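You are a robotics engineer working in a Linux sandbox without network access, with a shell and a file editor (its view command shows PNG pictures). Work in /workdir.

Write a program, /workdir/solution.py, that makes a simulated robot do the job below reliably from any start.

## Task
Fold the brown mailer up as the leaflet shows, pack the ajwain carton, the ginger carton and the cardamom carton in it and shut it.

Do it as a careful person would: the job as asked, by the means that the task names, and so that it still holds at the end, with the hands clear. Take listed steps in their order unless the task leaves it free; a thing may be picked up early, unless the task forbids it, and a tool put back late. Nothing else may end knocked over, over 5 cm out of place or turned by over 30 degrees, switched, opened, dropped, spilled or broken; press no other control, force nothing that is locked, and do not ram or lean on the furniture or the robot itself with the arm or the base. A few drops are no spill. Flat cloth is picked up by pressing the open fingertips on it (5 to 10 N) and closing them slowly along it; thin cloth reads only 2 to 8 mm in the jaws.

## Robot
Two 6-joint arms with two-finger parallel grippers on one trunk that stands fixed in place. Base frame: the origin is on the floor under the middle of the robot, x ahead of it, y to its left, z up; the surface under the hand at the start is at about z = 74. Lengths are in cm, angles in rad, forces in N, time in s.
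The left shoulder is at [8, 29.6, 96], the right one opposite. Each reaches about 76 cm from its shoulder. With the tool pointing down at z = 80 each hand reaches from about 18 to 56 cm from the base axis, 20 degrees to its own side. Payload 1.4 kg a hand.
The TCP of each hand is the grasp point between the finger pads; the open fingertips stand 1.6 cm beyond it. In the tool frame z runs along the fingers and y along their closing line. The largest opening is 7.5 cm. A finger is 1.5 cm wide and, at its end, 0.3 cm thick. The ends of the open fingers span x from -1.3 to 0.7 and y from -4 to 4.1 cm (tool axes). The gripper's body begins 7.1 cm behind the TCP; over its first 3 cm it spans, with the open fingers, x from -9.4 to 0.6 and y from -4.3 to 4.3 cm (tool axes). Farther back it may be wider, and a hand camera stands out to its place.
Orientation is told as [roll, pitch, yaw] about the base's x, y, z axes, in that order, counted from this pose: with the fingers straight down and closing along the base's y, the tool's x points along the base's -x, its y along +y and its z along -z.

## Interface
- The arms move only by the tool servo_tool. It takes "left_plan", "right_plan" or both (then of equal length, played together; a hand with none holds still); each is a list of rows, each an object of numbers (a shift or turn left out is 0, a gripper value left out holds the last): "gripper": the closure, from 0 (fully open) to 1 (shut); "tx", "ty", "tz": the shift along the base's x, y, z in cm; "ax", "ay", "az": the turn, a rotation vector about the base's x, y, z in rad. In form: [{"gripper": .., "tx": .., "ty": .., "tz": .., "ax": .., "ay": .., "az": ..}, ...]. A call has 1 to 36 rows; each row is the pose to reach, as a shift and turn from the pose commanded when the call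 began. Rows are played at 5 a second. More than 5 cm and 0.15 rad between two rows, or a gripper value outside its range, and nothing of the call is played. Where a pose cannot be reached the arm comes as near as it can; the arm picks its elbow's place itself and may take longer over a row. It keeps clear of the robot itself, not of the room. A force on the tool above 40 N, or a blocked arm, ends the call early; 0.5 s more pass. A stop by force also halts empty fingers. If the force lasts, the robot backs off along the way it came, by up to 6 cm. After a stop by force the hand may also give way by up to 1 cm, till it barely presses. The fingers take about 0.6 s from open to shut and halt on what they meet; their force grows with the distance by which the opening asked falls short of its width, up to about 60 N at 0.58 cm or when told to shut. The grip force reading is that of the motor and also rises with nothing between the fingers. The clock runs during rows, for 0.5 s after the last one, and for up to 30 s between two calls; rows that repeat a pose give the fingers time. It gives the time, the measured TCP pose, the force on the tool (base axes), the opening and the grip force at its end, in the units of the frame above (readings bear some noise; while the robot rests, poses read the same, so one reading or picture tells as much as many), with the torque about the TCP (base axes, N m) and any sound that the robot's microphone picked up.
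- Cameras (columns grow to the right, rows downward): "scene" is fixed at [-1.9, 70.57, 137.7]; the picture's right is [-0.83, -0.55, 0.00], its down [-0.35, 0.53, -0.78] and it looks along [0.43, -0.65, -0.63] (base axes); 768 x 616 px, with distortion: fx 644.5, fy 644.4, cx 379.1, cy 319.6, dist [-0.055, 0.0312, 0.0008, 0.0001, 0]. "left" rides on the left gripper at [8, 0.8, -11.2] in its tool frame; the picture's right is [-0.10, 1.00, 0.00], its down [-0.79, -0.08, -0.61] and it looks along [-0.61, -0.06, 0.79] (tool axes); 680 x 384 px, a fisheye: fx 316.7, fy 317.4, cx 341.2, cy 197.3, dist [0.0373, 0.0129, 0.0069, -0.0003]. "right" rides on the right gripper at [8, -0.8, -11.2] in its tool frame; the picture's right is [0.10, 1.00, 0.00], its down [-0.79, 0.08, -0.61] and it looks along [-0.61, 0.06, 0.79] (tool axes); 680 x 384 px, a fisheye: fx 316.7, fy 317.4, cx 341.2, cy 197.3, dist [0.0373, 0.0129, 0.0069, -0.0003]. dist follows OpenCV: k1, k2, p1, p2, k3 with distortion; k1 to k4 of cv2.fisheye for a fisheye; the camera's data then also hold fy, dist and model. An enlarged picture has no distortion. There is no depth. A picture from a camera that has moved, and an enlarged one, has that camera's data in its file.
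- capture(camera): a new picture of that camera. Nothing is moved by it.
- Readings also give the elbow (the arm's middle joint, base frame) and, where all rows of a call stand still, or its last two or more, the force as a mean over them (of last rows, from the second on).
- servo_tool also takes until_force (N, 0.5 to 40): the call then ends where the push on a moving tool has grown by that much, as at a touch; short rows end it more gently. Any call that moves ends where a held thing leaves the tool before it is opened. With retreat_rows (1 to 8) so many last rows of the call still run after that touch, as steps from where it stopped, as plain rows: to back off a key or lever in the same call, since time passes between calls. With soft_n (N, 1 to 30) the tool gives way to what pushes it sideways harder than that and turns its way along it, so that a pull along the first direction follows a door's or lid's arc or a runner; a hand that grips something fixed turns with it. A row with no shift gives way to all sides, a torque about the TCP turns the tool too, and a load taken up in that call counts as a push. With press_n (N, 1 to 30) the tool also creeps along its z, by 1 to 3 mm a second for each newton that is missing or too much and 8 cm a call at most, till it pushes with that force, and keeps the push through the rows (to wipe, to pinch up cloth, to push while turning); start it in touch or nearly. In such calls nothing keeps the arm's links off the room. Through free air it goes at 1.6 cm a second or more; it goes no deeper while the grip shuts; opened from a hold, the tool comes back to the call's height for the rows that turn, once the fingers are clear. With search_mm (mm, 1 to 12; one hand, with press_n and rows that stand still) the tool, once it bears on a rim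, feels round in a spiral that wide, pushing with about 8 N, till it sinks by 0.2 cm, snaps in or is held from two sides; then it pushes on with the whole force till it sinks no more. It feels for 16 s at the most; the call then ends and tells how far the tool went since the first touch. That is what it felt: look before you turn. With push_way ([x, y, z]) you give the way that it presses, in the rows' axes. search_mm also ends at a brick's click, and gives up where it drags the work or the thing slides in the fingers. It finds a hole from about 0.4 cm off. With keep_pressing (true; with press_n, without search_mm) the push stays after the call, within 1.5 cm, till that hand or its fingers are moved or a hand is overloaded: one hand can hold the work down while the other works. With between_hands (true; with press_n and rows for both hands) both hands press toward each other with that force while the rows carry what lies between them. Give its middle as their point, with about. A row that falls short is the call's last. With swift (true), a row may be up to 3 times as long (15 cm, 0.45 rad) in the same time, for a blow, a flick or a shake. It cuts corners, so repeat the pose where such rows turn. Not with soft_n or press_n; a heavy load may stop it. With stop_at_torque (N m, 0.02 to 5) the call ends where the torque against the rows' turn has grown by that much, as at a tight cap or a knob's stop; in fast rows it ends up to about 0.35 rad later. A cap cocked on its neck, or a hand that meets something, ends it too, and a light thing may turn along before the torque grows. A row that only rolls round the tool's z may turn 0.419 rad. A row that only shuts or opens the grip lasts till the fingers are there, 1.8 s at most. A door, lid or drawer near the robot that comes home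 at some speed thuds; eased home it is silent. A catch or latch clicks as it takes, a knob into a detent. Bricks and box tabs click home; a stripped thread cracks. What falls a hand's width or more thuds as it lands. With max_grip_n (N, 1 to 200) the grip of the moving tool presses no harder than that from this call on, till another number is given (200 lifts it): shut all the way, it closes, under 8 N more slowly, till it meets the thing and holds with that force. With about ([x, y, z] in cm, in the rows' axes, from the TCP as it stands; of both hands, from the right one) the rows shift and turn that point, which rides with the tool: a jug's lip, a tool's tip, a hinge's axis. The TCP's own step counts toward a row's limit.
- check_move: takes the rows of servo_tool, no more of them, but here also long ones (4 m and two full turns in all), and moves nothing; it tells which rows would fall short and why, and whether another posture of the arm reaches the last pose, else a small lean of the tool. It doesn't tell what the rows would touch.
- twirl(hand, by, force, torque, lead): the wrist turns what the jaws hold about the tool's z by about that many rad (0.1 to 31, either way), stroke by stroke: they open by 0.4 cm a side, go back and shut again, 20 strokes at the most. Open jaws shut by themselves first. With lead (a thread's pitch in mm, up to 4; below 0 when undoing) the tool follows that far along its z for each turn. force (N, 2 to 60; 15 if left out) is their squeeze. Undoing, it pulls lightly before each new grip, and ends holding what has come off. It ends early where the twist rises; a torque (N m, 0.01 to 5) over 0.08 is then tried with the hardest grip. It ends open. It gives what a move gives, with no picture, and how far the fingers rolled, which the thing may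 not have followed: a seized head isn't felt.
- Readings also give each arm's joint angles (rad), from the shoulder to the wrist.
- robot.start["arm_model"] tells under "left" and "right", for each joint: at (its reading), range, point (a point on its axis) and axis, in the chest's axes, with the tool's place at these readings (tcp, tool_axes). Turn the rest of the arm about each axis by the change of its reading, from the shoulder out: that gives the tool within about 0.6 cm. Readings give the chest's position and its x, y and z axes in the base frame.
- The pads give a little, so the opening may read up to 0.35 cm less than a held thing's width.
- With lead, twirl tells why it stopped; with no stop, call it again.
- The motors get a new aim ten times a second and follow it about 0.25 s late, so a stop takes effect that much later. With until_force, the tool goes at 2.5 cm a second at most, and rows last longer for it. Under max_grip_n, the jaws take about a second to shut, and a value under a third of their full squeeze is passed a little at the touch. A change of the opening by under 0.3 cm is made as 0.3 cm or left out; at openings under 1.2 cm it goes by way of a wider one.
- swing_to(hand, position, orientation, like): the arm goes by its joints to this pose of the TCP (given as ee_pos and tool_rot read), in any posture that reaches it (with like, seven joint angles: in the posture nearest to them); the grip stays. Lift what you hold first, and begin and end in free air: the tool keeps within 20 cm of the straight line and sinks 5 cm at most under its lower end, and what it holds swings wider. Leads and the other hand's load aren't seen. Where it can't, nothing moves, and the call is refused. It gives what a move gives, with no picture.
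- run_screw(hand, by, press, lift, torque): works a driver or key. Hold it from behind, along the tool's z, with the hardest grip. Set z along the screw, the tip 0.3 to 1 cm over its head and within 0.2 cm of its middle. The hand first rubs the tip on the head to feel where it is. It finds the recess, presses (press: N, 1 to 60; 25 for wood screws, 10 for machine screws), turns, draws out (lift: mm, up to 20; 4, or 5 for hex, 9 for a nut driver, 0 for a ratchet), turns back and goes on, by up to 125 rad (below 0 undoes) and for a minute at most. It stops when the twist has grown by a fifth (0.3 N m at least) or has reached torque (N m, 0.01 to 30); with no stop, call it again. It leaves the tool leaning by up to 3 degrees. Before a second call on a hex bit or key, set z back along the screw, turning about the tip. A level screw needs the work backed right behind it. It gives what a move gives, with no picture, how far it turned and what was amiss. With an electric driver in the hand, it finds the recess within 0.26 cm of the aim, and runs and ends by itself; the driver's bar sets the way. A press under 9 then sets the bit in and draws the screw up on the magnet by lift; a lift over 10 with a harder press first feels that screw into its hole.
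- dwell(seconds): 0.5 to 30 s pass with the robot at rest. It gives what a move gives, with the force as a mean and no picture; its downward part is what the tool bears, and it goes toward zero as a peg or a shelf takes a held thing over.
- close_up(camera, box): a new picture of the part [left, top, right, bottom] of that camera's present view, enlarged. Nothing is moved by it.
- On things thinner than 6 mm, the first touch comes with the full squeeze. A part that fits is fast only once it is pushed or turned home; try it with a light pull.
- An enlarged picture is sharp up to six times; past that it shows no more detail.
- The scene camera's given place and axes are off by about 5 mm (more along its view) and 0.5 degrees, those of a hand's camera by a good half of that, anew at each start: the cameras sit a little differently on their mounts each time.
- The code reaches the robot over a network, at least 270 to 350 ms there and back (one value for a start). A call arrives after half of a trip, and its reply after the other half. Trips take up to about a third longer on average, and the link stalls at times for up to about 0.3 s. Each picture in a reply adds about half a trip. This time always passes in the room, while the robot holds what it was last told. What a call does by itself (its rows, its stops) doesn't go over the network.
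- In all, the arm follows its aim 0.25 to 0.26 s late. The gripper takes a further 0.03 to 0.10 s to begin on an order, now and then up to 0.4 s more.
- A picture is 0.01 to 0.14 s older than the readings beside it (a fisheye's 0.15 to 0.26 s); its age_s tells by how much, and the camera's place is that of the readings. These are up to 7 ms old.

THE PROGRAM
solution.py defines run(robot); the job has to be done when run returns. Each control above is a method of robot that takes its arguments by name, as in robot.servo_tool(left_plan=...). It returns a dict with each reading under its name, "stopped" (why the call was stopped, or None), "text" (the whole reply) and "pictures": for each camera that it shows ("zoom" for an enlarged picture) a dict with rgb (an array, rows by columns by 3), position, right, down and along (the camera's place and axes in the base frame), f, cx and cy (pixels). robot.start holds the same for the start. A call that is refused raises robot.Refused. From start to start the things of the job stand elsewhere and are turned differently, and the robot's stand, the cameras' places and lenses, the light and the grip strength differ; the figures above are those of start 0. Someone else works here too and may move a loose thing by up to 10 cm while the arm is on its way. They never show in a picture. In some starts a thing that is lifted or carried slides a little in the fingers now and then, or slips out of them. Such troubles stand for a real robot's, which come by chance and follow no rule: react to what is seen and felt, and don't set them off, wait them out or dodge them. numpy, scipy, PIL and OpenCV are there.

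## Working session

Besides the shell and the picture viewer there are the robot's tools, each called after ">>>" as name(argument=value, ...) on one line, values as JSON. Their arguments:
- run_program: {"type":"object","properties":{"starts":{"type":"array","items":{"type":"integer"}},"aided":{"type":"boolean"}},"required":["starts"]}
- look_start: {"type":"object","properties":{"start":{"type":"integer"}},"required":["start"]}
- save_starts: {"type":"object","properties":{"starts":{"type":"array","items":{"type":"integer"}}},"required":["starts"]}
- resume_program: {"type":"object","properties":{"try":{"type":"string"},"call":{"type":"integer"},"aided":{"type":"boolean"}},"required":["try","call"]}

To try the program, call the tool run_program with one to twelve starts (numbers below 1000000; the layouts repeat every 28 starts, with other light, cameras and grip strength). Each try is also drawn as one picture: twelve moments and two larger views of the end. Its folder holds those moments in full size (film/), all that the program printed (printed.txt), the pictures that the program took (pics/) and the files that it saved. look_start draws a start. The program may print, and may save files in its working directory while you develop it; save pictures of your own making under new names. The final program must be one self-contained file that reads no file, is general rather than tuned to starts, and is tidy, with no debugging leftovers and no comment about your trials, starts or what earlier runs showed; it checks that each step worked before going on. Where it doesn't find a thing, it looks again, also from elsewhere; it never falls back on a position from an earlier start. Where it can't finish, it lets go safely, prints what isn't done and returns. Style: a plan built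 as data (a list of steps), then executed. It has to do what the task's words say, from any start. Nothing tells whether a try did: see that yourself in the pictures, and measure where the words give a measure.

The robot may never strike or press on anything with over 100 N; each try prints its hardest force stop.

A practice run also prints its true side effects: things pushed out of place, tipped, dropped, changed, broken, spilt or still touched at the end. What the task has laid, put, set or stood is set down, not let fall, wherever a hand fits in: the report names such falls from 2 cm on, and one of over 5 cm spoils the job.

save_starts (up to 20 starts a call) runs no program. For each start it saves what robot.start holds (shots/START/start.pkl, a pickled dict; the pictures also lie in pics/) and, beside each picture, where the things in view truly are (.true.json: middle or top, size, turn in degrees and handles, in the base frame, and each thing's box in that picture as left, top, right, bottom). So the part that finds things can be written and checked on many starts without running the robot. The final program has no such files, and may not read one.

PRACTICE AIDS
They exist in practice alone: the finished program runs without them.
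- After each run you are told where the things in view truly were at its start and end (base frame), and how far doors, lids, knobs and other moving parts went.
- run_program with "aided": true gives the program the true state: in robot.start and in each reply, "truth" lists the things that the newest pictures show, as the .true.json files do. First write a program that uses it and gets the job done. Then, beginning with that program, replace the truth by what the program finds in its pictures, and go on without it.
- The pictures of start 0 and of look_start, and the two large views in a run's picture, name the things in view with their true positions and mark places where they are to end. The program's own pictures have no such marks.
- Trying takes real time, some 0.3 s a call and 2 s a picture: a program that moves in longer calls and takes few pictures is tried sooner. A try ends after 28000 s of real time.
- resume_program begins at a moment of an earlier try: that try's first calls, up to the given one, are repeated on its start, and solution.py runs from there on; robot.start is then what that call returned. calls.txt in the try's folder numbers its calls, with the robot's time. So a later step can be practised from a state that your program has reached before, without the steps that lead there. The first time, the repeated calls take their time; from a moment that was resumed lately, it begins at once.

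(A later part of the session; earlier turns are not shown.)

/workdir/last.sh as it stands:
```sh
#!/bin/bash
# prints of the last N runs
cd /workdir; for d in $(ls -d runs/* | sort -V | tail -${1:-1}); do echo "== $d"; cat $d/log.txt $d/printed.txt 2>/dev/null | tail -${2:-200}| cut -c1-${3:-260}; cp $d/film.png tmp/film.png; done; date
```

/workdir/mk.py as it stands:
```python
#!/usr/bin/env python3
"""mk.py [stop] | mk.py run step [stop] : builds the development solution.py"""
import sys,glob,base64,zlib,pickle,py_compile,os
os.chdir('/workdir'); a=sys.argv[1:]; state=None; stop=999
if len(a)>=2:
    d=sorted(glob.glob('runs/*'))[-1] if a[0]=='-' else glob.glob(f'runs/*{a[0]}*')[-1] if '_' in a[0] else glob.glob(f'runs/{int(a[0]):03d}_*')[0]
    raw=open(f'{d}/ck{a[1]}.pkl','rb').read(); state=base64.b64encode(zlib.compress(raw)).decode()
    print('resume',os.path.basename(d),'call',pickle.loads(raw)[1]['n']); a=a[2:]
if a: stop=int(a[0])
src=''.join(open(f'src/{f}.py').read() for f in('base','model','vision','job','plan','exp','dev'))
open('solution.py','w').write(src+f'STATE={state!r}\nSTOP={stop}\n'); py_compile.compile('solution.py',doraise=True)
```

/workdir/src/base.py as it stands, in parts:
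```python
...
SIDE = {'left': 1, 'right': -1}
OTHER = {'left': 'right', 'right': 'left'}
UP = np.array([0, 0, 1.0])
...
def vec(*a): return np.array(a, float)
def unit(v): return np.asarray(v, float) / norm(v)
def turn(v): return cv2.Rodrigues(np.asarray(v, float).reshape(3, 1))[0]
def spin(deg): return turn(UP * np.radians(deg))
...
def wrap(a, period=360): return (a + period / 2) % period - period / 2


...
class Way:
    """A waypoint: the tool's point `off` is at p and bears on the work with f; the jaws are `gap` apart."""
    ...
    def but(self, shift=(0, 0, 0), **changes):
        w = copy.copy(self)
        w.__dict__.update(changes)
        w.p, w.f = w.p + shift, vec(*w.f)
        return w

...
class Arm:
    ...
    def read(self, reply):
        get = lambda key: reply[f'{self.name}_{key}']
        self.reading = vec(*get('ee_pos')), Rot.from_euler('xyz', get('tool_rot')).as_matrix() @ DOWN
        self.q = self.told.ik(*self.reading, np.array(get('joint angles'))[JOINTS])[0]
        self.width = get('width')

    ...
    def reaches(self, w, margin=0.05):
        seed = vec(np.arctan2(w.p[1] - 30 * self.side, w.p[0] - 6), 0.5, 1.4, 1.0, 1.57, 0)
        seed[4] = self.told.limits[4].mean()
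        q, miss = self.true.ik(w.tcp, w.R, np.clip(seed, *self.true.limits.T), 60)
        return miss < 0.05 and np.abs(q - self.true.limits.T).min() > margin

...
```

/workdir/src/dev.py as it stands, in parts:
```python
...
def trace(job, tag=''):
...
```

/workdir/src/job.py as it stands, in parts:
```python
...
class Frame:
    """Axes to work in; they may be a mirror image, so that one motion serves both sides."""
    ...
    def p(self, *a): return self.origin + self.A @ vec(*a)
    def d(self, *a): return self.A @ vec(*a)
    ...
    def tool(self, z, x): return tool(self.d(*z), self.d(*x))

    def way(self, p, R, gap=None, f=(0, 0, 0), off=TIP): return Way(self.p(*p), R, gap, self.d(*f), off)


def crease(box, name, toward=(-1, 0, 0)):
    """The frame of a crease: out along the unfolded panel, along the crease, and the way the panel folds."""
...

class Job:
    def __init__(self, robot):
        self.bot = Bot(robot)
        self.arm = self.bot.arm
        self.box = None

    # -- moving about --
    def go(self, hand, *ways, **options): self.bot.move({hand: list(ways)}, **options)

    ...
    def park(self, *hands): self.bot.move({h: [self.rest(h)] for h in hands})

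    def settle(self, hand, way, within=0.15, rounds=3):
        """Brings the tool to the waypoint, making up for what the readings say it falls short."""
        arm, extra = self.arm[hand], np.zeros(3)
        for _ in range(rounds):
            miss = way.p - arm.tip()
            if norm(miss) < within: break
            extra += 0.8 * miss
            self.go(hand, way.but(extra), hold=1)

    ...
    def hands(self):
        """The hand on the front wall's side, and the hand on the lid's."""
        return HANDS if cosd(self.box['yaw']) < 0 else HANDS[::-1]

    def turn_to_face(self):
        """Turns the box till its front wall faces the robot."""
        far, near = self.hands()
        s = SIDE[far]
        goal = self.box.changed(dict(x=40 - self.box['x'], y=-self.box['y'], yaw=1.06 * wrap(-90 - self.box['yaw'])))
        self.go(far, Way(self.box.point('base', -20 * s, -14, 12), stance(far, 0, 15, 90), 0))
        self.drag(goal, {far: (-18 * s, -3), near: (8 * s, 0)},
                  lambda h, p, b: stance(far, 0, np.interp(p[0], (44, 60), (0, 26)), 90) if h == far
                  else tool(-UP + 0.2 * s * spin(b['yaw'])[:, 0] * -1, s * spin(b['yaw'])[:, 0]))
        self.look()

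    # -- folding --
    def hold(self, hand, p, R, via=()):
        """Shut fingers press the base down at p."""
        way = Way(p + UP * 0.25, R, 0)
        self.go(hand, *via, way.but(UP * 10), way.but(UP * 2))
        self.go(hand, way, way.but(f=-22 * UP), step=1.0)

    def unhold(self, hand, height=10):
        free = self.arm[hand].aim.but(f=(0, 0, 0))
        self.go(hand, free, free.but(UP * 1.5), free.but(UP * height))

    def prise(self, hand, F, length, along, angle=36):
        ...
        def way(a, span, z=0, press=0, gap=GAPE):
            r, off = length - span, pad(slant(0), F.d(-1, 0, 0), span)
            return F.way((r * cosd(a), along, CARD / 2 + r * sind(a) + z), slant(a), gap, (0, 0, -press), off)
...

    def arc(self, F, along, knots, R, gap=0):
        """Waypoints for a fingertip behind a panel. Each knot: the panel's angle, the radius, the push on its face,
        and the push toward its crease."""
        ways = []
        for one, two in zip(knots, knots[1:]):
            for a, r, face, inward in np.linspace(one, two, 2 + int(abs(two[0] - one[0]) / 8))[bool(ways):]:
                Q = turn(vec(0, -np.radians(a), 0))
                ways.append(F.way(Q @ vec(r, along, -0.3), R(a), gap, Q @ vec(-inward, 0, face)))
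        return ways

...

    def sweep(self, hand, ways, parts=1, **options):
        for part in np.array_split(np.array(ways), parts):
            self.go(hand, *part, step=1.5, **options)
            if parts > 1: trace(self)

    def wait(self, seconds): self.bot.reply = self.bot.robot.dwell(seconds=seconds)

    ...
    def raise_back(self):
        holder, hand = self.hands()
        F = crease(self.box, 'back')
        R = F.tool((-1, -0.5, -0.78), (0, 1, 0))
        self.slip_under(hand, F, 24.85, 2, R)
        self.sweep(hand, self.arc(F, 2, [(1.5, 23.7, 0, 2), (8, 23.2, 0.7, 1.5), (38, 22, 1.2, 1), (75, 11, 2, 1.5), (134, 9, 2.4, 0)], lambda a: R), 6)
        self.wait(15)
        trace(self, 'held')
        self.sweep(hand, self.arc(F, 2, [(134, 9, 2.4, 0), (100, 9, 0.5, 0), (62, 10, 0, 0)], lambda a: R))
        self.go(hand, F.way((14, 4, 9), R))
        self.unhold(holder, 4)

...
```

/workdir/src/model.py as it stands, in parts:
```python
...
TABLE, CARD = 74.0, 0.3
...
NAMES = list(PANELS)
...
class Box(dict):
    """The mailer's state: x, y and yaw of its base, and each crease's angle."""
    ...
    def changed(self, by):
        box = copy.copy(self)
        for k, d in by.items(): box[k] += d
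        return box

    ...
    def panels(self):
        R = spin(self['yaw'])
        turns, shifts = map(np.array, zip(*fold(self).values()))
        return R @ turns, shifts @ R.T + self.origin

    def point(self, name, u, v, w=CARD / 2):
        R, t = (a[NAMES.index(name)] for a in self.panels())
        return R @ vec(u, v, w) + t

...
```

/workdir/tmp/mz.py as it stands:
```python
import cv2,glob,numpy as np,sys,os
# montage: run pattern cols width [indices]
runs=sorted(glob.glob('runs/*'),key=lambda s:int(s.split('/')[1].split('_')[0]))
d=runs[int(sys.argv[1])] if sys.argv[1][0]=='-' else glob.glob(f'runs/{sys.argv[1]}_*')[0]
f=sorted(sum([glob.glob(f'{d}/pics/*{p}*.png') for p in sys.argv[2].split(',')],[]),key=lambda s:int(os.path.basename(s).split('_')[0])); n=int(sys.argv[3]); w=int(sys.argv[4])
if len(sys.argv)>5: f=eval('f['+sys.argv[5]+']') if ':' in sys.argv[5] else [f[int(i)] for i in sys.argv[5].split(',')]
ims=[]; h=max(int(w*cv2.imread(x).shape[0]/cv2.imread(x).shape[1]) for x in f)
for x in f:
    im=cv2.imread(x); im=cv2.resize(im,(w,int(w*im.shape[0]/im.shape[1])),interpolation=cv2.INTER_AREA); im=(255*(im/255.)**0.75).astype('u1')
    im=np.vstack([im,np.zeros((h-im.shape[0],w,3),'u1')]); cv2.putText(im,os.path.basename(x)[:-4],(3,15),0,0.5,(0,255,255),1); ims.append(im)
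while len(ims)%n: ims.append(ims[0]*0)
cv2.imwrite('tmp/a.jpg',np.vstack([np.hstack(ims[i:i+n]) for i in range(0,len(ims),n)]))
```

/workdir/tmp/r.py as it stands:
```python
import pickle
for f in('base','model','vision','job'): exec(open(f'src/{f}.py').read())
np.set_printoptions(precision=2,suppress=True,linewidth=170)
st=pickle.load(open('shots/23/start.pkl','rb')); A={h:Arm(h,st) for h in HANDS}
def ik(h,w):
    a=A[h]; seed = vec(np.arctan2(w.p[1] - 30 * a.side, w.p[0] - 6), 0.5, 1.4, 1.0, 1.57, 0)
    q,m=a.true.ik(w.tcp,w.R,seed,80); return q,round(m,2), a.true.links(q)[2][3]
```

```bash
cd /workdir; ./last.sh 1 60
```

```text
== runs/041_start23
[4] raise_back  call 54 t=110
  under |l -2.1,29.6,0.3 e-0.1,0.1,0 P-0,-4,-2 |r 1.7,-0.8,0.5 e-0.3,0.0,0.1 P-0,-0,-23
   B=11 Lid=11 Tk=24 |l -2.0,26.7,8.5 e0.0,0.1,-0.3 P0,-2,-0 |r 1.7,-0.9,0.5 e-0.3,0,0.1 P-0,-0,-23
   B=35 Lid=14 Tk=20 |l -1.7,20.0,13.8 e0.3,0.2,-0.3 P-1,-2,-0 |r 1.8,-0.9,0.5 e-0.2,0,0.1 P-0,0,-23
   B=27 Lid=77 Tk=17 |l -1.8,10.1,14.2 e0.2,-0.8,1.9 P0,-1,-3 |r 1.7,-0.9,0.5 e-0.3,0,0.1 P-0,-0,-23
   B=43 Lid=95 |l -2.2,5.9,10.3 e-0.2,-0.1,-0.3 P1,-2,-1
   B=52 Lid=108 |l -2.1,2.3,9.1 e-0.1,0.0,-0.2 P0,-2,-1
   B=45 Lid=126 Tk=-9 |l -1.5,-0.1,7.5 e0.5,0.3,0.7 P1,-4,-4
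  held Tk=-11
  end B=20 Lid=76 Tk=-2 |l -3.9,19.6,9.0 e0.1,-0.1,-0.2 P-1,1,1 |r 1.9,-0.8,4.5 e-0.1,0.1,0.1 P0,0,-1
[5] raise_front  call 66 t=149
FAIL Trouble('the left hand cannot reach [41. -5. 86.]')
  fail |r -3.0,-15.5,8.2 e0.0,0.1,0.0 P-0,-2,1
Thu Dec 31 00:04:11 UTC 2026
```

```bash
cd /workdir; python3 - <<'E'
s=open('src/job.py').read()
a=s.index("        self.sweep(hand, self.arc(F, 2, [(1.5, 23.7")
b=s.index("        self.wait(15)",a)
s=s[:a]+"""        self.sweep(hand, self.arc(F, 2, [(1.5, 23.7, 0, 2), (12, 23.5, 0.7, 0), (40, 23.1, 1, 0), (115, 23.1, 1, 0)], lambda a: R), 4, step=3)
        self.sweep(hand, self.arc(F, 2, [(115, 23.1, 1, 0), (50, 23.1, 0, 0)], lambda a: R), step=4)
        trace(self, 'let go')
        self.sweep(hand, self.arc(F, 2, [(50, 23.1, 0, 0), (45, 6, 0, 0), (70, 6, 3.5, 0), (134, 6, 3.5, 0)], lambda a: R), 4)
"""+s[b:]
s=s.replace("self.arc(F, 2, [(134, 9, 2.4, 0), (100, 9, 0.5, 0), (62, 10, 0, 0)]","self.arc(F, 2, [(134, 6, 3.5, 0), (100, 6, 0.5, 0), (55, 6, 0, 0)]")
s=s.replace("""    def sweep(self, hand, ways, parts=1, **options):
        for part in np.array_split(np.array(ways), parts):
            self.go(hand, *part, step=1.5, **options)""","""    def sweep(self, hand, ways, parts=1, step=1.5, **options):
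        for part in np.array_split(np.array(ways), parts):
            self.go(hand, *part, step=step, **options)""")
s=s.replace("""    def settle(self, hand, way""","""    def eased(self, hand, way):
        \"\"\"The waypoint, with the tool leaning away from the shoulder as far as the arm needs to reach it.\"\"\"
        axis = unit(np.cross(way.p - (6, 30 * SIDE[hand], 0), UP))
        for lean in range(0, 50, 4):
            leaning = way.but(R=turn(axis * np.radians(lean)) @ way.R)
            if self.arm[hand].reaches(leaning): return leaning
        return way

    def settle(self, hand, way""")
s=s.replace("""        self.go(hand, *via, way.but(UP * 10), way.but(UP * 2))
""","""        way = self.eased(hand, way)
        self.go(hand, *[self.eased(hand, w) for w in (*via, way.but(UP * 10), way.but(UP * 2))])
""")
s=s.replace("self.go(hand, free, free.but(UP * 1.5), free.but(UP * height))","self.go(hand, free, *[self.eased(hand, free.but(UP * z)) for z in (1.5, height)])")
open('src/job.py','w').write(s)
E
./mk.py 40 4 6
```

```text
resume 040_start23 call 54
```

>>> resume_program(try="040_start23", call=54, aided=true)

```text
start 23: the program ran to its end; ended at 202 s after 29 calls; force stops 0; side effects: none; picture: runs/042_start23/film.png
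truly, at the start (base frame, cm): brown mailer middle [43.7, -6.1, 74.1], turned -81.0 degrees; ajwain carton middle [53.4, 18.2, 74.8], turned 136.0 degrees; brown mailer inside top [44.1, -6.0, 74.3], turned -81.0 degrees; ginger carton middle [44.7, 37.7, 74.8], turned 56.0 degrees; cardamom carton middle [42.5, -41.9, 74.8], turned -119.0 degrees; brown mailer left front ear middle [32.7, 4.3, 74.1], turned to -0.0 degrees (shut 90.0, open 0.0); brown mailer left inner wall middle [40.3, 15.1, 74.1], turned to 0.0 degrees (shut 90.0, open 0.0); brown mailer left wall top middle [40.9, 11.2, 74.1], turned to 0.0 degrees (shut 90.0, open 0.0); brown mailer left outer wall middle [41.6, 7.3, 74.1], turned to -0.0 degrees (shut 90.0, open 0.0); brown mailer front wall middle [34.6, -7.6, 74.1], turned to 0.0 degrees (shut 90.0, open 0.0); brown mailer right front ear middle [36.6, -19.4, 74.1], turned to -0.0 degrees (shut 90.0, open 0.0); brown mailer right outer wall middle [45.9, -19.4, 74.1], turned to -0.0 degrees (shut 90.0, open 0.0); brown mailer left back ear middle [50.8, 7.3, 74.1], turned to 0.0 degrees (shut 90.0, open 0.0); brown mailer right wall top middle [46.6, -23.3, 74.1], turned to 0.0 degrees (shut 90.0, open 0.0); brown mailer right inner wall middle [47.2, -27.2, 74.1], turned to 0.0 degrees (shut 90.0, open 0.0); brown mailer back wall middle [52.9, -4.6, 74.1], turned to -0.0 degrees (shut 90.0, open 0.0)
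truly, at the end (base frame, cm): brown mailer middle [41.4, -6.7, 74.1], turned -24.0 degrees; ajwain carton middle [44.7, 26.3, 74.8], turned 60.0 degrees; brown mailer inside top [41.6, -6.3, 74.3], turned -24.0 degrees; ginger carton middle [44.7, 37.7, 74.8], turned 56.0 degrees; cardamom carton middle [42.5, -41.9, 74.8], turned -119.0 degrees; brown mailer lid middle [45.1, 1.4, 86.5], turned to -0.5 degrees (shut 90.0, open 0.0); brown mailer back wall middle [44.2, -0.7, 77.7], turned to 75.8 degrees (shut 90.0, open 0.0); brown mailer right lid wing middle [55.5, -3.3, 86.5], turned to 0.1 degrees (shut 90.0, open 0.0); brown mailer front wall middle [38.8, -12.4, 77.7], turned to 79.3 degrees (shut 90.0, open 0.0); brown mailer tuck flap middle [45.7, 2.7, 95.1], turned to 13.9 degrees (shut 90.0, open 0.0); brown mailer right back ear middle [55.1, -5.7, 77.5], turned to -0.5 degrees (shut 90.0, open 0.0); brown mailer left front ear middle [27.9, -7.4, 77.6], turned to 0.0 degrees (shut 90.0, open 0.0); brown mailer right front ear middle [49.8, -17.4, 77.6], turned to 0.0 degrees (shut 90.0, open 0.0); brown mailer left lid wing middle [34.7, 6.1, 86.5], turned to 0.1 degrees (shut 90.0, open 0.0); brown mailer right outer wall middle [53.7, -12.2, 74.1], turned to -0.0 degrees (shut 90.0, open 0.0); brown mailer left back ear middle [33.2, 4.3, 77.5], turned to -0.5 degrees (shut 90.0, open 0.0)
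truly, parts that move: brown mailer left front ear turns from 90 (shut) to 0 (open) degrees: -0 at the start, -0 to -0 on the way, 0 at the end; brown mailer left inner wall turns from 90 (shut) to 0 (open) degrees: 0 at the start, 0 to 0 on the way, 0 at the end; brown mailer left wall top turns from 90 (shut) to 0 (open) degrees: 0 at the start, 0 to 0 on the way, 0 at the end; brown mailer left outer wall turns from 90 (shut) to 0 (open) degrees: -0 at the start, -0 to 0.1 on the way, 0 at the end; brown mailer front wall turns from 90 (shut) to 0 (open) degrees: 0 at the start, 0 to 133.8 on the way, 79.3 at the end; brown mailer right front ear turns from 90 (shut) to 0 (open) degrees: -0 at the start, -0 to -0 on the way, 0 at the end; brown mailer right outer wall turns from 90 (shut) to 0 (open) degrees: -0 at the start, -0 to 0.1 on the way, -0 at the end; brown mailer left back ear turns from 90 (shut) to 0 (open) degrees: 0 at the start, -0.5 to 0 on the way, -0.5 at the end
```

```bash
cd /workdir; ./last.sh 1 60
```

```text
== runs/042_start23
[4] raise_back  call 54 t=110
  under |l -2.1,29.6,0.3 e-0.1,0.1,0 P0,-3,-2 |r 1.7,-0.8,0.5 e-0.3,0.0,0.1 P-0,-0,-23
   B=14 Lid=11 Tk=21 |l -2.1,26.7,9.6 e-0.1,0,-0.5 P0,-0,1
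   B=42 Lid=12 |l -1.7,19.3,18.5 e0.3,0.1,-0.4 P-1,-1,1
   B=73 Lid=12 |l -2.1,7.8,23.0 e-0.1,-0.1,-0.1 P-0,-1,0
   B=105 Lid=10 |l -2.1,-3.9,21.1 e-0.1,-0.1,-0.1 P1,-1,-0 |r 1.7,-0.9,0.5 e-0.3,0,0.1 P-0,-0,-23
  let go B=47 Lid=1 Tk=17 |l -2.1,20.8,17.6 e-0.1,0.1,-0.1 P-0,-0,0
   M0.0,-0.1 y0 B=61 |l -2.2,8.8,4.9 e-0.2,-0.4,-0.2 P-0,-1,1
   B=90 |l -2.4,6.1,5.9 e-0.4,-0.4,-0.2 P0,-2,0
   B=116 |l -2.1,3.4,5.5 e-0.1,-0.2,-0.3 P-0,-2,-0
   B=134 Lid=-5 |l -2.2,1.8,4.5 e-0.2,0.1,-0.2 P1,-3,-3
  held
  end B=76 Lid=-0 Tk=14 |l -3.8,19.8,8.9 e0.2,0.2,-0.2 P0,-0,0 |r 1.7,-0.8,4.5 e-0.3,0.0,0.1 P1,1,-2
[5] raise_front  call 69 t=158
  holds |l 3.1,2.0,0.4 e0.1,0,0 P0,-0,-23 |r -3.0,-15.9,8.1 e0,-0.2,-0.1 P0,4,-2
  under F=14 |r -2.9,-11.7,0.3 e0.1,0.2,0.0 P-0,1,0
   F=38 |r -2.9,-10.6,3.2 e0.1,0.4,0.2 P-0,-0,4
   F=61 |r -2.9,-8.8,4.9 e0.1,-0.4,-0.5 P0,6,1
   F=103 |r -3.0,-4.6,6.0 e0,0.0,-0.1 P0,4,-0
   F=134 |r -3.1,-1.9,4.5 e-0.1,-0.1,-0.3 P0,3,-2
  held
  look {'x': 41.0, 'y': -6.7, 'yaw': -23.7}
  end M0.0,0.0 y0 F=79 |l 3.2,2.2,10.6 e0.3,0.0,0.2 P1,-1,-4 |r -2.9,-14.6,9.0 e0.1,-0.1,-0.1 P-0,1,-1
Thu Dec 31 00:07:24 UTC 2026
```

```bash
cd /workdir; ./mk.py 42 6
```

```text
resume 042_start23 call 82
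```

>>> resume_program(try="042_start23", call=82, aided=true)

```text
start 23: the program ran to its end; ended at 218 s after 5 calls; force stops 0; side effects: none; picture: runs/043_start23/film.png
truly, at the start (base frame, cm): brown mailer middle [43.7, -6.1, 74.1], turned -81.0 degrees; ajwain carton middle [53.4, 18.2, 74.8], turned 136.0 degrees; brown mailer inside top [44.1, -6.0, 74.3], turned -81.0 degrees; ginger carton middle [44.7, 37.7, 74.8], turned 56.0 degrees; cardamom carton middle [42.5, -41.9, 74.8], turned -119.0 degrees; brown mailer left front ear middle [32.7, 4.3, 74.1], turned to -0.0 degrees (shut 90.0, open 0.0); brown mailer left inner wall middle [40.3, 15.1, 74.1], turned to 0.0 degrees (shut 90.0, open 0.0); brown mailer left wall top middle [40.9, 11.2, 74.1], turned to 0.0 degrees (shut 90.0, open 0.0); brown mailer left outer wall middle [41.6, 7.3, 74.1], turned to -0.0 degrees (shut 90.0, open 0.0); brown mailer front wall middle [34.6, -7.6, 74.1], turned to 0.0 degrees (shut 90.0, open 0.0); brown mailer right front ear middle [36.6, -19.4, 74.1], turned to -0.0 degrees (shut 90.0, open 0.0); brown mailer right outer wall middle [45.9, -19.4, 74.1], turned to -0.0 degrees (shut 90.0, open 0.0); brown mailer left back ear middle [50.8, 7.3, 74.1], turned to 0.0 degrees (shut 90.0, open 0.0); brown mailer right wall top middle [46.6, -23.3, 74.1], turned to 0.0 degrees (shut 90.0, open 0.0); brown mailer right inner wall middle [47.2, -27.2, 74.1], turned to 0.0 degrees (shut 90.0, open 0.0); brown mailer back wall middle [52.9, -4.6, 74.1], turned to -0.0 degrees (shut 90.0, open 0.0)
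truly, at the end (base frame, cm): brown mailer middle [39.7, -0.9, 74.1], turned -81.0 degrees; ajwain carton middle [45.2, 26.5, 74.8], turned 62.0 degrees; brown mailer inside top [40.1, -0.9, 74.3], turned -81.0 degrees; ginger carton middle [44.7, 37.7, 74.8], turned 56.0 degrees; cardamom carton middle [42.5, -41.9, 74.8], turned -119.0 degrees; brown mailer left lid wing middle [48.2, 11.9, 86.0], turned to 0.1 degrees (shut 90.0, open 0.0); brown mailer right front ear middle [34.9, -13.8, 77.5], turned to -1.5 degrees (shut 90.0, open 0.0); brown mailer left back ear middle [44.7, 12.0, 77.4], turned to -0.5 degrees (shut 90.0, open 0.0); brown mailer lid middle [49.9, 0.7, 86.1], turned to -0.1 degrees (shut 90.0, open 0.0); brown mailer back wall middle [46.6, 0.1, 77.6], turned to 68.5 degrees (shut 90.0, open 0.0); brown mailer left outer wall middle [37.6, 12.4, 74.2], turned to 0.0 degrees (shut 90.0, open 0.0); brown mailer right outer wall middle [41.8, -14.3, 74.1], turned to -0.0 degrees (shut 90.0, open 0.0); brown mailer right wall top middle [42.4, -18.2, 74.2], turned to 0.1 degrees (shut 90.0, open 0.0); brown mailer left front ear middle [31.3, 9.9, 77.5], turned to 0.0 degrees (shut 90.0, open 0.0); brown mailer right inner wall middle [43.0, -22.1, 74.2], turned to 0.1 degrees (shut 90.0, open 0.0); brown mailer left wall top middle [37.0, 16.3, 74.2], turned to -0.0 degrees (shut 90.0, open 0.0)
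truly, parts that move: brown mailer left front ear turns from 90 (shut) to 0 (open) degrees: -0 at the start, -0 to -0 on the way, 0 at the end; brown mailer left inner wall turns from 90 (shut) to 0 (open) degrees: 0 at the start, 0 to 0 on the way, 0 at the end; brown mailer left wall top turns from 90 (shut) to 0 (open) degrees: 0 at the start, 0 to 0 on the way, -0 at the end; brown mailer left outer wall turns from 90 (shut) to 0 (open) degrees: -0 at the start, -0 to 0.1 on the way, 0 at the end; brown mailer front wall turns from 90 (shut) to 0 (open) degrees: 0 at the start, 0 to 133.8 on the way, 79.3 at the end; brown mailer right front ear turns from 90 (shut) to 0 (open) degrees: -0 at the start, -4.6 to -0 on the way, -1.5 at the end; brown mailer right outer wall turns from 90 (shut) to 0 (open) degrees: -0 at the start, -0 to 0.1 on the way, -0 at the end; brown mailer left back ear turns from 90 (shut) to 0 (open) degrees: 0 at the start, -0.5 to 0 on the way, -0.5 at the end
```

```bash
cd /workdir; ./last.sh 1 60; python3 tmp/mz.py -1 zoom 1 700
```

```text
== runs/043_start23
[6] turn_to_face  call 82 t=202
  slid M-3.8,4.6 y-57 B=69 rfe=-5 |l -5.2,14.0,0.3 e1.1,0.7,-0.1 P1,4,-9 |r -0.6,-11.3,0.3 e-0.2,0.9,-0.1 P-5,-1,-9
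  look {'x': 39.3, 'y': -0.9, 'yaw': -80.7}
  end M0.0,0.0 y0 B=68 rfe=-2 |l -8.6,4.0,10.0 e0,0.0,-0.2 P0,0,0 |r 15.3,-5.6,10.2 e0.1,0.3,-0.1 P-0,0,0
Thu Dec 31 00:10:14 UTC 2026
```

View /workdir/tmp/a.jpg

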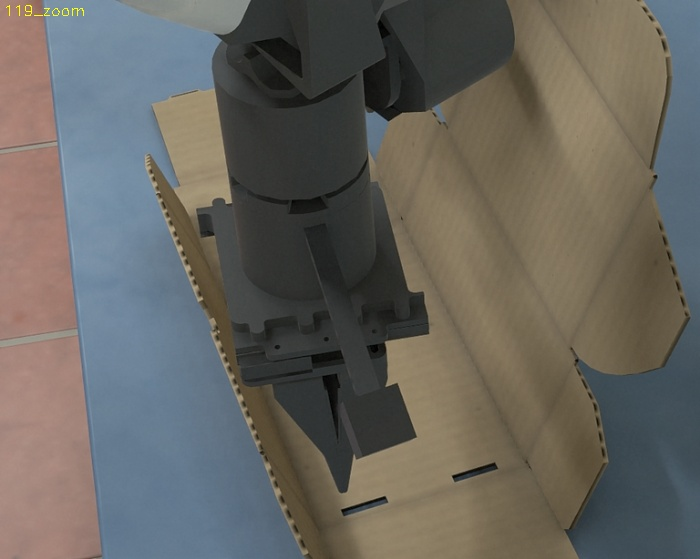

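```bash
cd /workdir; python3 - <<'E'
s=open('src/job.py').read()
a=s.index("    def turn_to_face(self):")
b=s.index("    # -- folding --")
s=s[:a]+'''    def turn_to_face(self):
        """Takes the box by its front wall and turns it till that wall faces the robot."""
        other, hand = self.hands()
        s = SIDE[hand]

        def grip(box, gap, r=5.0):
            R = box.panels()[0][NAMES.index('front')]
            return Way(box.point('front', -5 * s, -5.65 - r), tool(R[:, 1], -s * R[:, 0]), gap)
        by = dict(x=HOME[0] - self.box['x'], y=HOME[1] - self.box['y'], yaw=wrap(-90 - self.box['yaw']))
        stages = [self.box.changed({k: d * t for k, d in by.items()}) for t in np.linspace(0, 1, 9)]
        self.park(other)
        self.go(hand, self.eased(hand, grip(self.box, 4, 10.5)), grip(self.box, 4))
        self.go(hand, grip(self.box, 0), hold=4, max_grip_n=30)
        trace(self, 'gripped')
        self.go(hand, *[grip(b, 0) for b in stages], step=2, hold=1)
        trace(self, 'turned')
        self.box = stages[-1]
        self.go(hand, grip(self.box, 3), hold=2, max_grip_n=200)
        self.go(hand, grip(self.box, 3, 10.5))
        self.look()

'''+s[b:]
s=s.replace("class Job:","HOME = (40, 0)\n\n\nclass Job:")
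s=s.replace("def arc(self, F, along, knots, R, gap=0):","def arc(self, F, along, knots, R, gap=0, behind=0.3):").replace("Q @ vec(r, along, -0.3)","Q @ vec(r, along, -behind)")
s+='''
    def side(self, hand):
        """The box's axes as seen from this hand's side: outward, toward the lid, and up."""
        R = spin(self.box['yaw'])
        return Frame(self.box.origin, -SIDE[hand] * R[:, 0], R[:, 1], UP)

    def steady(self, hand, out=4.5):
        """This hand reaches in between the walls and holds the base down."""
        S = self.side(hand)
        R = S.tool((-0.2, 0, -1), (1, 0, 0))
        self.hold(hand, S.p(out, 0, CARD / 2), R, [S.way((out + 6, -1, 14), R, 0)])

    def fold_ears(self, hand):
        S, holder = self.side(hand), OTHER[hand]
        outside = lambda v, z=6: S.way((19, v, z), S.tool((-1, 0, -1), UP), 0)
        self.go(hand, outside(-6, 14))
        self.steady(holder)
        for wall, v in (('front', -9), ('back', 9.5)):
            F = crease(self.box, f'{hand} {wall} ear', UP)
            R = lambda a: tool(S.d(-1, np.sign(v) * np.interp(a, (0, 160), (-0.3, 0.15)), -1), UP)
            arc = lambda *knots: self.arc(F, 5.65 + 3.3, knots, R, behind=0.55)
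            self.go(hand, outside(v), arc((-20, 4.2, 0, 0), (0, 4.2, 0, 0))[0])
            self.sweep(hand, arc((-20, 4.2, 0, 0), (-2, 4.2, 0, 0), (15, 4.2, 1.7, 0), (160, 4.2, 1.7, 0)), 4)
            self.wait(6)
            self.sweep(hand, arc((160, 4.2, 1.7, 0), (120, 4.2, 0, 0), (70, 4.2, 0, 0)))
            self.go(hand, outside(0, 4))
            trace(self, wall)
        self.go(hand, outside(-3, 14))
        self.look()
'''
open('src/job.py','w').write(s)
open('src/plan.py','w').write('''

PLAN = [('survey',), ('lay_across',), ('start_front',), ('start_tuck',), ('raise_back',), ('raise_front',), ('turn_to_face',),
        ('fold_ears', 'right'), ]
''')
E
./mk.py 42 6
```

```text
resume 042_start23 call 82
```

>>> resume_program(try="042_start23", call=82, aided=true)

```text
start 23: the program ran to its end; ended at 206 s after 2 calls; force stops 0; side effects: none; picture: runs/044_start23/film.png
truly, at the start (base frame, cm): brown mailer middle [43.7, -6.1, 74.1], turned -81.0 degrees; ajwain carton middle [53.4, 18.2, 74.8], turned 136.0 degrees; brown mailer inside top [44.1, -6.0, 74.3], turned -81.0 degrees; ginger carton middle [44.7, 37.7, 74.8], turned 56.0 degrees; cardamom carton middle [42.5, -41.9, 74.8], turned -119.0 degrees; brown mailer left front ear middle [32.7, 4.3, 74.1], turned to -0.0 degrees (shut 90.0, open 0.0); brown mailer left inner wall middle [40.3, 15.1, 74.1], turned to 0.0 degrees (shut 90.0, open 0.0); brown mailer left wall top middle [40.9, 11.2, 74.1], turned to 0.0 degrees (shut 90.0, open 0.0); brown mailer left outer wall middle [41.6, 7.3, 74.1], turned to -0.0 degrees (shut 90.0, open 0.0); brown mailer front wall middle [34.6, -7.6, 74.1], turned to 0.0 degrees (shut 90.0, open 0.0); brown mailer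 right front ear middle [36.6, -19.4, 74.1], turned to -0.0 degrees (shut 90.0, open 0.0); brown mailer right outer wall middle [45.9, -19.4, 74.1], turned to -0.0 degrees (shut 90.0, open 0.0); brown mailer left back ear middle [50.8, 7.3, 74.1], turned to 0.0 degrees (shut 90.0, open 0.0); brown mailer right wall top middle [46.6, -23.3, 74.1], turned to 0.0 degrees (shut 90.0, open 0.0); brown mailer right inner wall middle [47.2, -27.2, 74.1], turned to 0.0 degrees (shut 90.0, open 0.0); brown mailer back wall middle [52.9, -4.6, 74.1], turned to -0.0 degrees (shut 90.0, open 0.0)
truly, at the end (base frame, cm): brown mailer middle [41.4, -6.7, 74.1], turned -24.0 degrees; brown mailer inside top [41.6, -6.3, 74.3], turned -24.0 degrees; ginger carton middle [44.7, 37.7, 74.8], turned 56.0 degrees; cardamom carton middle [42.5, -41.9, 74.8], turned -119.0 degrees; brown mailer lid middle [45.1, 1.4, 86.5], turned to -0.5 degrees (shut 90.0, open 0.0); brown mailer back wall middle [44.2, -0.7, 77.7], turned to 75.8 degrees (shut 90.0, open 0.0); brown mailer right lid wing middle [55.5, -3.3, 86.5], turned to 0.1 degrees (shut 90.0, open 0.0); brown mailer front wall middle [38.8, -12.4, 77.7], turned to 79.3 degrees (shut 90.0, open 0.0); brown mailer tuck flap middle [45.7, 2.7, 95.1], turned to 13.9 degrees (shut 90.0, open 0.0); brown mailer right back ear middle [55.1, -5.7, 77.5], turned to -0.5 degrees (shut 90.0, open 0.0); brown mailer right front ear middle [49.8, -17.4, 77.6], turned to 0.0 degrees (shut 90.0, open 0.0); brown mailer left lid wing middle [34.7, 6.1, 86.5], turned to 0.1 degrees (shut 90.0, open 0.0); brown mailer right outer wall middle [53.7, -12.2, 74.1], turned to -0.0 degrees (shut 90.0, open 0.0); brown mailer left back ear middle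 [33.2, 4.3, 77.5], turned to -0.5 degrees (shut 90.0, open 0.0); brown mailer left front ear middle [27.9, -7.4, 77.6], turned to 0.0 degrees (shut 90.0, open 0.0); brown mailer right wall top middle [57.4, -13.9, 74.2], turned to 0.1 degrees (shut 90.0, open 0.0)
truly, parts that move: brown mailer left front ear turns from 90 (shut) to 0 (open) degrees: -0 at the start, -0 to -0 on the way, 0 at the end; brown mailer left inner wall turns from 90 (shut) to 0 (open) degrees: 0 at the start, 0 to 0 on the way, 0 at the end; brown mailer left wall top turns from 90 (shut) to 0 (open) degrees: 0 at the start, 0 to 0 on the way, 0 at the end; brown mailer left outer wall turns from 90 (shut) to 0 (open) degrees: -0 at the start, -0 to -0 on the way, -0 at the end; brown mailer front wall turns from 90 (shut) to 0 (open) degrees: 0 at the start, 0 to 79.3 on the way, 79.3 at the end; brown mailer right front ear turns from 90 (shut) to 0 (open) degrees: -0 at the start, -0 to -0 on the way, 0 at the end; brown mailer right outer wall turns from 90 (shut) to 0 (open) degrees: -0 at the start, -0 to -0 on the way, -0 at the end; brown mailer left back ear turns from 90 (shut) to 0 (open) degrees: 0 at the start, -0.5 to 0 on the way, -0.5 at the end
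```

```bash
cd /workdir; ./last.sh 1 60; python3 tmp/mz.py -1 zoom 1 600
```

```text
== runs/044_start23
[6] turn_to_face  call 82 t=202
FAIL Trouble('the left hand cannot reach [ 34. -11.  79.]')
  fail |r 5.3,-29.6,21.9 e-0.1,0.0,-0.1 P0,0,0
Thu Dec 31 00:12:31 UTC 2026
```

```bash
cd /workdir; python3 - <<'E'
s=open('src/job.py').read()
s=s.replace('''            R = box.panels()[0][NAMES.index('front')]
            return Way(box.point('front', -5 * s, -5.65 - r), tool(R[:, 1], -s * R[:, 0]), gap)
''','''            u = s * spin(box['yaw'])[:, 0]
            return Way(box.point('base', -5 * s, -5.65, r), tool(0.3 * u - UP, -u), gap)
''')
s=s.replace("self.go(hand, self.eased(hand, grip(self.box, 4, 10.5)), grip(self.box, 4))","self.go(hand, self.eased(hand, grip(self.box, 6, 10)), grip(self.box, 6))")
s=s.replace("self.go(hand, grip(self.box, 3), hold=2, max_grip_n=200)\n        self.go(hand, grip(self.box, 3, 10.5))","self.go(hand, grip(self.box, 5), hold=2, max_grip_n=200)\n        self.go(hand, grip(self.box, 5, 10))")
open('src/job.py','w').write(s)
E
cat > tmp/t2.py <<'E'
exec(open('tmp/r.py').read())
for box in (Box(41,-6.6,-23.7),Box(42,-8,-14),Box(40,-3,-55),Box(40,0,-90)):
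    s=1;u = s * spin(box['yaw'])[:, 0]
    print([ik('left',Way(box.point('base', -5 * s, -5.65, r), tool(0.3 * u - UP, -u), 0))[:2] for r in (5,10)])
E
python3 tmp/t2.py; ./mk.py 42 6
```

```text
[(array([0.97, 0.86, 1.29, 0.74, 1.72, 0.54]), np.float64(0.0)), (array([0.97, 0.8 , 1.18, 0.9 , 1.72, 0.54]), np.float64(0.0))]
[(array([0.97, 1.02, 0.99, 0.91, 1.76, 0.71]), np.float64(0.0)), (array([0.97, 0.98, 0.86, 1.08, 1.76, 0.71]), np.float64(0.0))]
[(array([ 0.88,  0.59,  1.76,  0.49,  1.55, -0.08]), np.float64(0.01)), (array([ 0.88,  0.51,  1.68,  0.66,  1.55, -0.08]), np.float64(0.01))]
[(array([ 0.7 ,  0.5 ,  1.9 ,  0.54,  1.35, -0.85]), np.float64(0.0)), (array([ 0.7 ,  0.41,  1.82,  0.72,  1.35, -0.85]), np.float64(0.0))]
resume 042_start23 call 82
```

>>> resume_program(try="042_start23", call=82, aided=true)

```text
start 23: the program ran to its end; ended at 227 s after 10 calls; force stops 0; side effects: mailer is still touched; picture: runs/045_start23/film.png
truly, at the start (base frame, cm): brown mailer middle [43.7, -6.1, 74.1], turned -81.0 degrees; ajwain carton middle [53.4, 18.2, 74.8], turned 136.0 degrees; brown mailer inside top [44.1, -6.0, 74.3], turned -81.0 degrees; ginger carton middle [44.7, 37.7, 74.8], turned 56.0 degrees; cardamom carton middle [42.5, -41.9, 74.8], turned -119.0 degrees; brown mailer left front ear middle [32.7, 4.3, 74.1], turned to -0.0 degrees (shut 90.0, open 0.0); brown mailer left inner wall middle [40.3, 15.1, 74.1], turned to 0.0 degrees (shut 90.0, open 0.0); brown mailer left wall top middle [40.9, 11.2, 74.1], turned to 0.0 degrees (shut 90.0, open 0.0); brown mailer left outer wall middle [41.6, 7.3, 74.1], turned to -0.0 degrees (shut 90.0, open 0.0); brown mailer front wall middle [34.6, -7.6,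 74.1], turned to 0.0 degrees (shut 90.0, open 0.0); brown mailer right front ear middle [36.6, -19.4, 74.1], turned to -0.0 degrees (shut 90.0, open 0.0); brown mailer right outer wall middle [45.9, -19.4, 74.1], turned to -0.0 degrees (shut 90.0, open 0.0); brown mailer left back ear middle [50.8, 7.3, 74.1], turned to 0.0 degrees (shut 90.0, open 0.0); brown mailer right wall top middle [46.6, -23.3, 74.1], turned to 0.0 degrees (shut 90.0, open 0.0); brown mailer right inner wall middle [47.2, -27.2, 74.1], turned to 0.0 degrees (shut 90.0, open 0.0); brown mailer back wall middle [52.9, -4.6, 74.1], turned to -0.0 degrees (shut 90.0, open 0.0)
truly, at the end (base frame, cm): brown mailer middle [41.0, -0.1, 74.1], turned -90.0 degrees; brown mailer inside top [41.4, -0.1, 74.3], turned -90.0 degrees; ginger carton middle [44.7, 37.7, 74.8], turned 56.0 degrees; cardamom carton middle [42.5, -41.9, 74.8], turned -119.0 degrees; brown mailer front wall middle [34.7, -0.1, 77.7], turned to 79.3 degrees (shut 90.0, open 0.0); brown mailer back wall middle [48.1, 0.0, 77.5], turned to 67.6 degrees (shut 90.0, open 0.0); brown mailer left outer wall middle [40.9, 13.4, 74.2], turned to 0.0 degrees (shut 90.0, open 0.0); brown mailer left front ear middle [34.6, 11.9, 77.6], turned to 0.0 degrees (shut 90.0, open 0.0); brown mailer left back ear middle [47.9, 12.0, 77.4], turned to -0.5 degrees (shut 90.0, open 0.0); brown mailer left wall top middle [40.9, 17.4, 74.2], turned to -0.0 degrees (shut 90.0, open 0.0); brown mailer right front ear middle [34.8, -12.1, 77.6], turned to 0.0 degrees (shut 90.0, open 0.0); brown mailer lid middle [51.6, 0.0, 85.9], turned to -1.0 degrees (shut 90.0, open 0.0); brown mailer left lid wing middle [51.5, 11.4, 85.9], turned to 0.1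 degrees (shut 90.0, open 0.0); brown mailer right inner wall middle [41.1, -21.5, 74.2], turned to 0.1 degrees (shut 90.0, open 0.0); brown mailer right wall top middle [41.1, -17.6, 74.2], turned to 0.1 degrees (shut 90.0, open 0.0); brown mailer left inner wall middle [40.9, 21.3, 74.2], turned to 0.0 degrees (shut 90.0, open 0.0)
truly, parts that move: brown mailer left front ear turns from 90 (shut) to 0 (open) degrees: -0 at the start, -0 to -0 on the way, 0 at the end; brown mailer left inner wall turns from 90 (shut) to 0 (open) degrees: 0 at the start, 0 to 0 on the way, 0 at the end; brown mailer left wall top turns from 90 (shut) to 0 (open) degrees: 0 at the start, 0 to 0 on the way, -0 at the end; brown mailer left outer wall turns from 90 (shut) to 0 (open) degrees: -0 at the start, -0 to -0 on the way, 0 at the end; brown mailer front wall turns from 90 (shut) to 0 (open) degrees: 0 at the start, 0 to 88.7 on the way, 79.3 at the end; brown mailer right front ear turns from 90 (shut) to 0 (open) degrees: -0 at the start, -0 to -0 on the way, 0 at the end; brown mailer right outer wall turns from 90 (shut) to 0 (open) degrees: -0 at the start, -0 to 0.3 on the way, 0.3 at the end; brown mailer left back ear turns from 90 (shut) to 0 (open) degrees: 0 at the start, -0.5 to 0 on the way, -0.5 at the end
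```

```bash
cd /workdir; ./last.sh 1 60; python3 tmp/mz.py -1 zoom 1 600
```

```text
== runs/045_start23
[6] turn_to_face  call 82 t=202
  gripped M0.0,0.7 y-1 F=82 B=74 |l -5.1,-5.6,4.9 e-0.1,0.0,-0.1 P-0,0,0 w0.73 |r 5.3,-29.6,21.9 e-0.1,0.0,-0.1 P0,-0,0
  turned M-3.0,5.9 y-66 F=89 B=68 |l -10.3,8.0,5.0 e0.5,-0.1,0 P-1,0,1 w0.26
  look {'x': 40.6, 'y': -0.1, 'yaw': -89.7}
  end M0.0,0.0 y0 F=79 |l -5.0,-6.2,9.9 e0.1,0.0,-0.1 P-0,0,0
[7] fold_ears ['right'] call 88 t=217
FAIL Trouble('the right hand cannot reach [ 32. -13.  77.]')
  fail |l -4.2,0.2,0.4 e0.3,0.2,0.0 P-0,-0,-23 |r 19.1,-6.0,13.8 e0.1,0.0,-0.2 P-0,0,0
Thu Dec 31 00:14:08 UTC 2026
```

```bash
cd /workdir; ls runs/045_start23/film; python3 - <<'E'
import cv2,glob,numpy as np
f=sorted(glob.glob('runs/045_start23/film/*.png'))[:6]
ims=[cv2.resize(cv2.imread(x),(500,400),interpolation=cv2.INTER_AREA) for x in f]
cv2.imwrite('tmp/a.jpg',np.vstack([np.hstack(ims[:3]),np.hstack(ims[3:6])]))
E
```

```text
00_199s.png
01_199s.png
02_214s.png
03_214s.png
04_214s.png
05_214s.png
06_226s.png
07_226s.png
08_226s.png
09_226s.png
10_227s.png
11_227s.png
```

View /workdir/tmp/a.jpg

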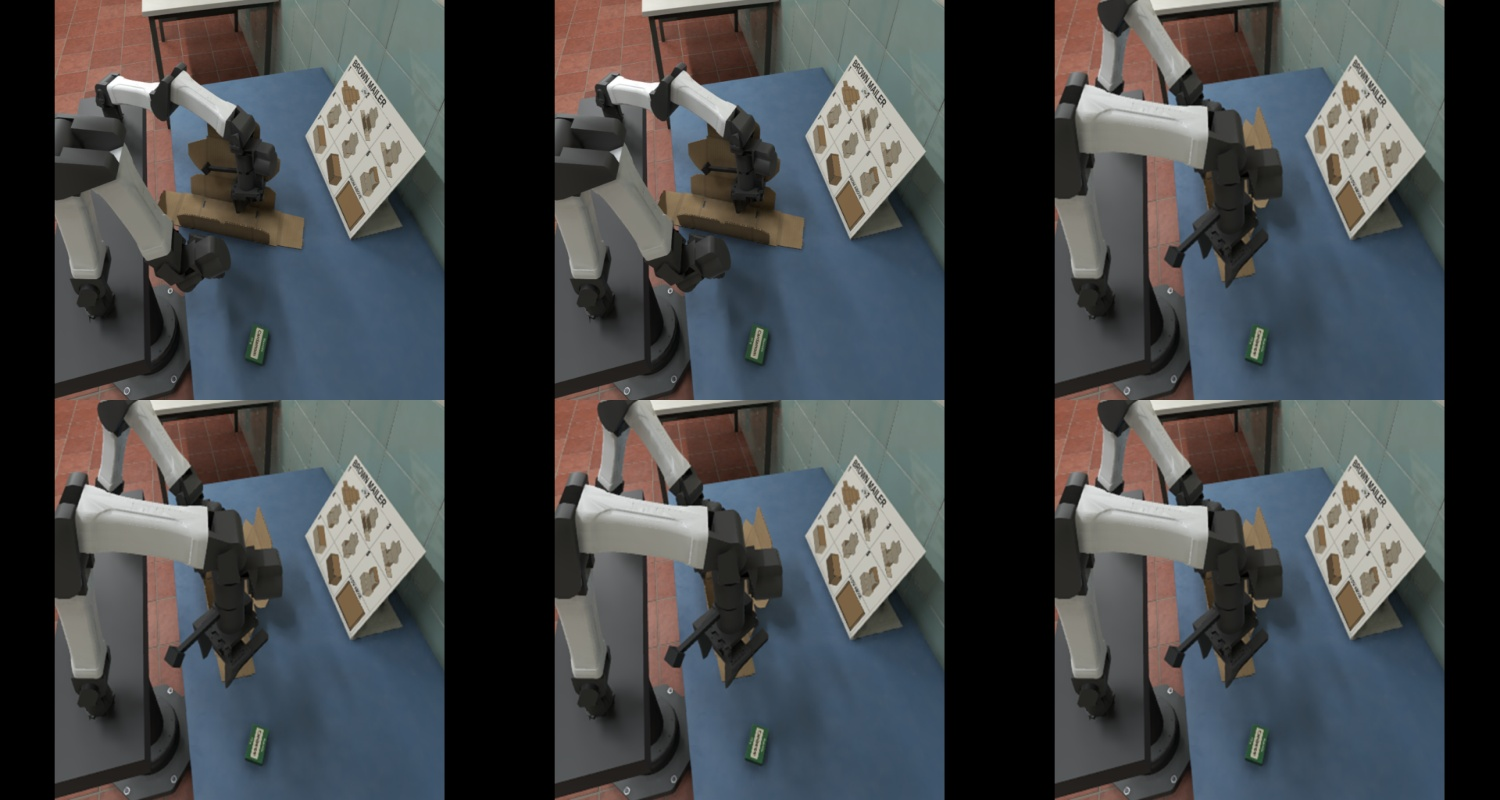

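```bash
cd /workdir; cat > tmp/t2.py <<'E'
exec(open('tmp/r.py').read())
for X in (40,43):
  box=Box(X,0,-90); R=spin(-90); S=Frame(box.origin,R[:,0],R[:,1],UP)
  for p,sk in (((13.5,-8.5,3.5),0.3),((10,-1.5,3.5),0.05),((6,-4,3.5),-0.15),((13.5,9,3.5),-0.3),((10,1.5,3.5),-.05),((6,4,3.5),0.15)):
    print(X,p,sk,[ (lambda r:f'{r[0][2:]} {r[1]}')(ik('right',S.way(p,S.tool((-1,sk,-1),(0,cam,1)),0))) for cam in (0,-0.5)])
E
python3 tmp/t2.py
```

```text
40 (13.5, -8.5, 3.5) 0.3 ['[ 2.73 -0.44  0.82  2.05] 0.0', '[ 2.62 -0.31  0.82  1.38] 0.0']
40 (10, -1.5, 3.5) 0.05 ['[2.2  0.09 0.8  1.82] 0.0', '[2.09 0.17 0.8  1.2 ] 0.0']
40 (6, -4, 3.5) -0.15 ['[2.11 0.22 0.79 1.71] 0.0', '[2.   0.29 0.79 1.15] 0.0']
40 (13.5, 9, 3.5) -0.3 ['[1.03 1.16 0.8  1.19] 0.0', '[0.82 1.26 0.8  0.69] 0.0']
40 (10, 1.5, 3.5) -0.05 ['[1.94 0.36 0.79 1.66] 0.0', '[1.82 0.43 0.79 1.07] 0.0']
40 (6, 4, 3.5) 0.15 ['[ 2.04 -0.01  0.85  2.06] 0.49', '[1.91 0.09 0.85 1.43] 0.0']
43 (13.5, -8.5, 3.5) 0.3 ['[ 2.61 -0.34  0.82  2.04] 0.0', '[ 2.49 -0.22  0.82  1.37] 0.01']
43 (10, -1.5, 3.5) 0.05 ['[2.06 0.19 0.8  1.81] 0.0', '[1.93 0.27 0.8  1.19] 0.0']
43 (6, -4, 3.5) -0.15 ['[1.96 0.33 0.78 1.69] 0.0', '[1.84 0.4  0.78 1.12] 0.0']
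43 (13.5, 9, 3.5) -0.3 ['[0.63 1.37 0.8  1.19] 0.0', '[0.14 1.54 0.8  0.7 ] 0.61']
43 (10, 1.5, 3.5) -0.05 ['[1.78 0.45 0.79 1.65] 0.0', '[1.64 0.53 0.79 1.06] 0.0']
43 (6, 4, 3.5) 0.15 ['[1.89 0.09 0.84 2.06] 0.05', '[1.75 0.19 0.84 1.41] 0.0']
```

```bash
cd /workdir; cat > tmp/t2.py <<'E'
exec(open('tmp/r.py').read())
for X in (40,):
  box=Box(X,0,-90); R=spin(-90); S=Frame(box.origin,R[:,0],R[:,1],UP)
  for p,sk in (((19,-9,6),0),((13.5,-8.5,4),0.0),((10,-1.5,4),0.0),((6,-4,4),-0.1),((19,10,6),0),((13.5,9,4),-0.),((10,1.5,4),0),((6,4,4),0.),((19,-6,14),0)):
    print(X,p,sk,[ (lambda r:f'{r[0][2:]} {r[1]}')(ik('right',S.way(p,S.tool((-1,sk,-t),(0,cam,1)),0))) for t,cam in ((0.8,0),(0.8,-.12))])
E
python3 tmp/t2.py
```

```text
40 (19, -9, 6) 0 ['[2.34 0.49 0.71 1.21] 0.01', '[2.31 0.5  0.71 1.07] 0.0']
40 (13.5, -8.5, 4) 0.0 ['[2.43 0.11 0.67 1.55] 0.0', '[2.4  0.12 0.67 1.4 ] 0.0']
40 (10, -1.5, 4) 0.0 ['[2.15 0.14 0.68 1.72] 0.0', '[2.12 0.16 0.68 1.57] 0.0']
40 (6, -4, 4) -0.1 ['[2.17 0.09 0.68 1.77] 0.0', '[2.14 0.11 0.68 1.62] 0.0']
40 (19, 10, 6) 0 ['[1.37 0.9  0.69 1.36] 0.0', '[1.33 0.92 0.69 1.21] 0.0']
40 (13.5, 9, 4) -0.0 ['[1.54 0.61 0.67 1.56] 0.0', '[1.5  0.64 0.67 1.41] 0.01']
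40 (10, 1.5, 4) 0 ['[2.   0.24 0.68 1.71] 0.0', '[1.97 0.26 0.68 1.56] 0.0']
40 (6, 4, 4) 0.0 ['[1.89 0.18 0.7  1.86] 0.0', '[1.85 0.2  0.7  1.71] 0.0']
40 (19, -6, 14) 0 ['[2.17 0.83 0.7  1.25] 0.0', '[2.15 0.84 0.7  1.1 ] 0.0']
```

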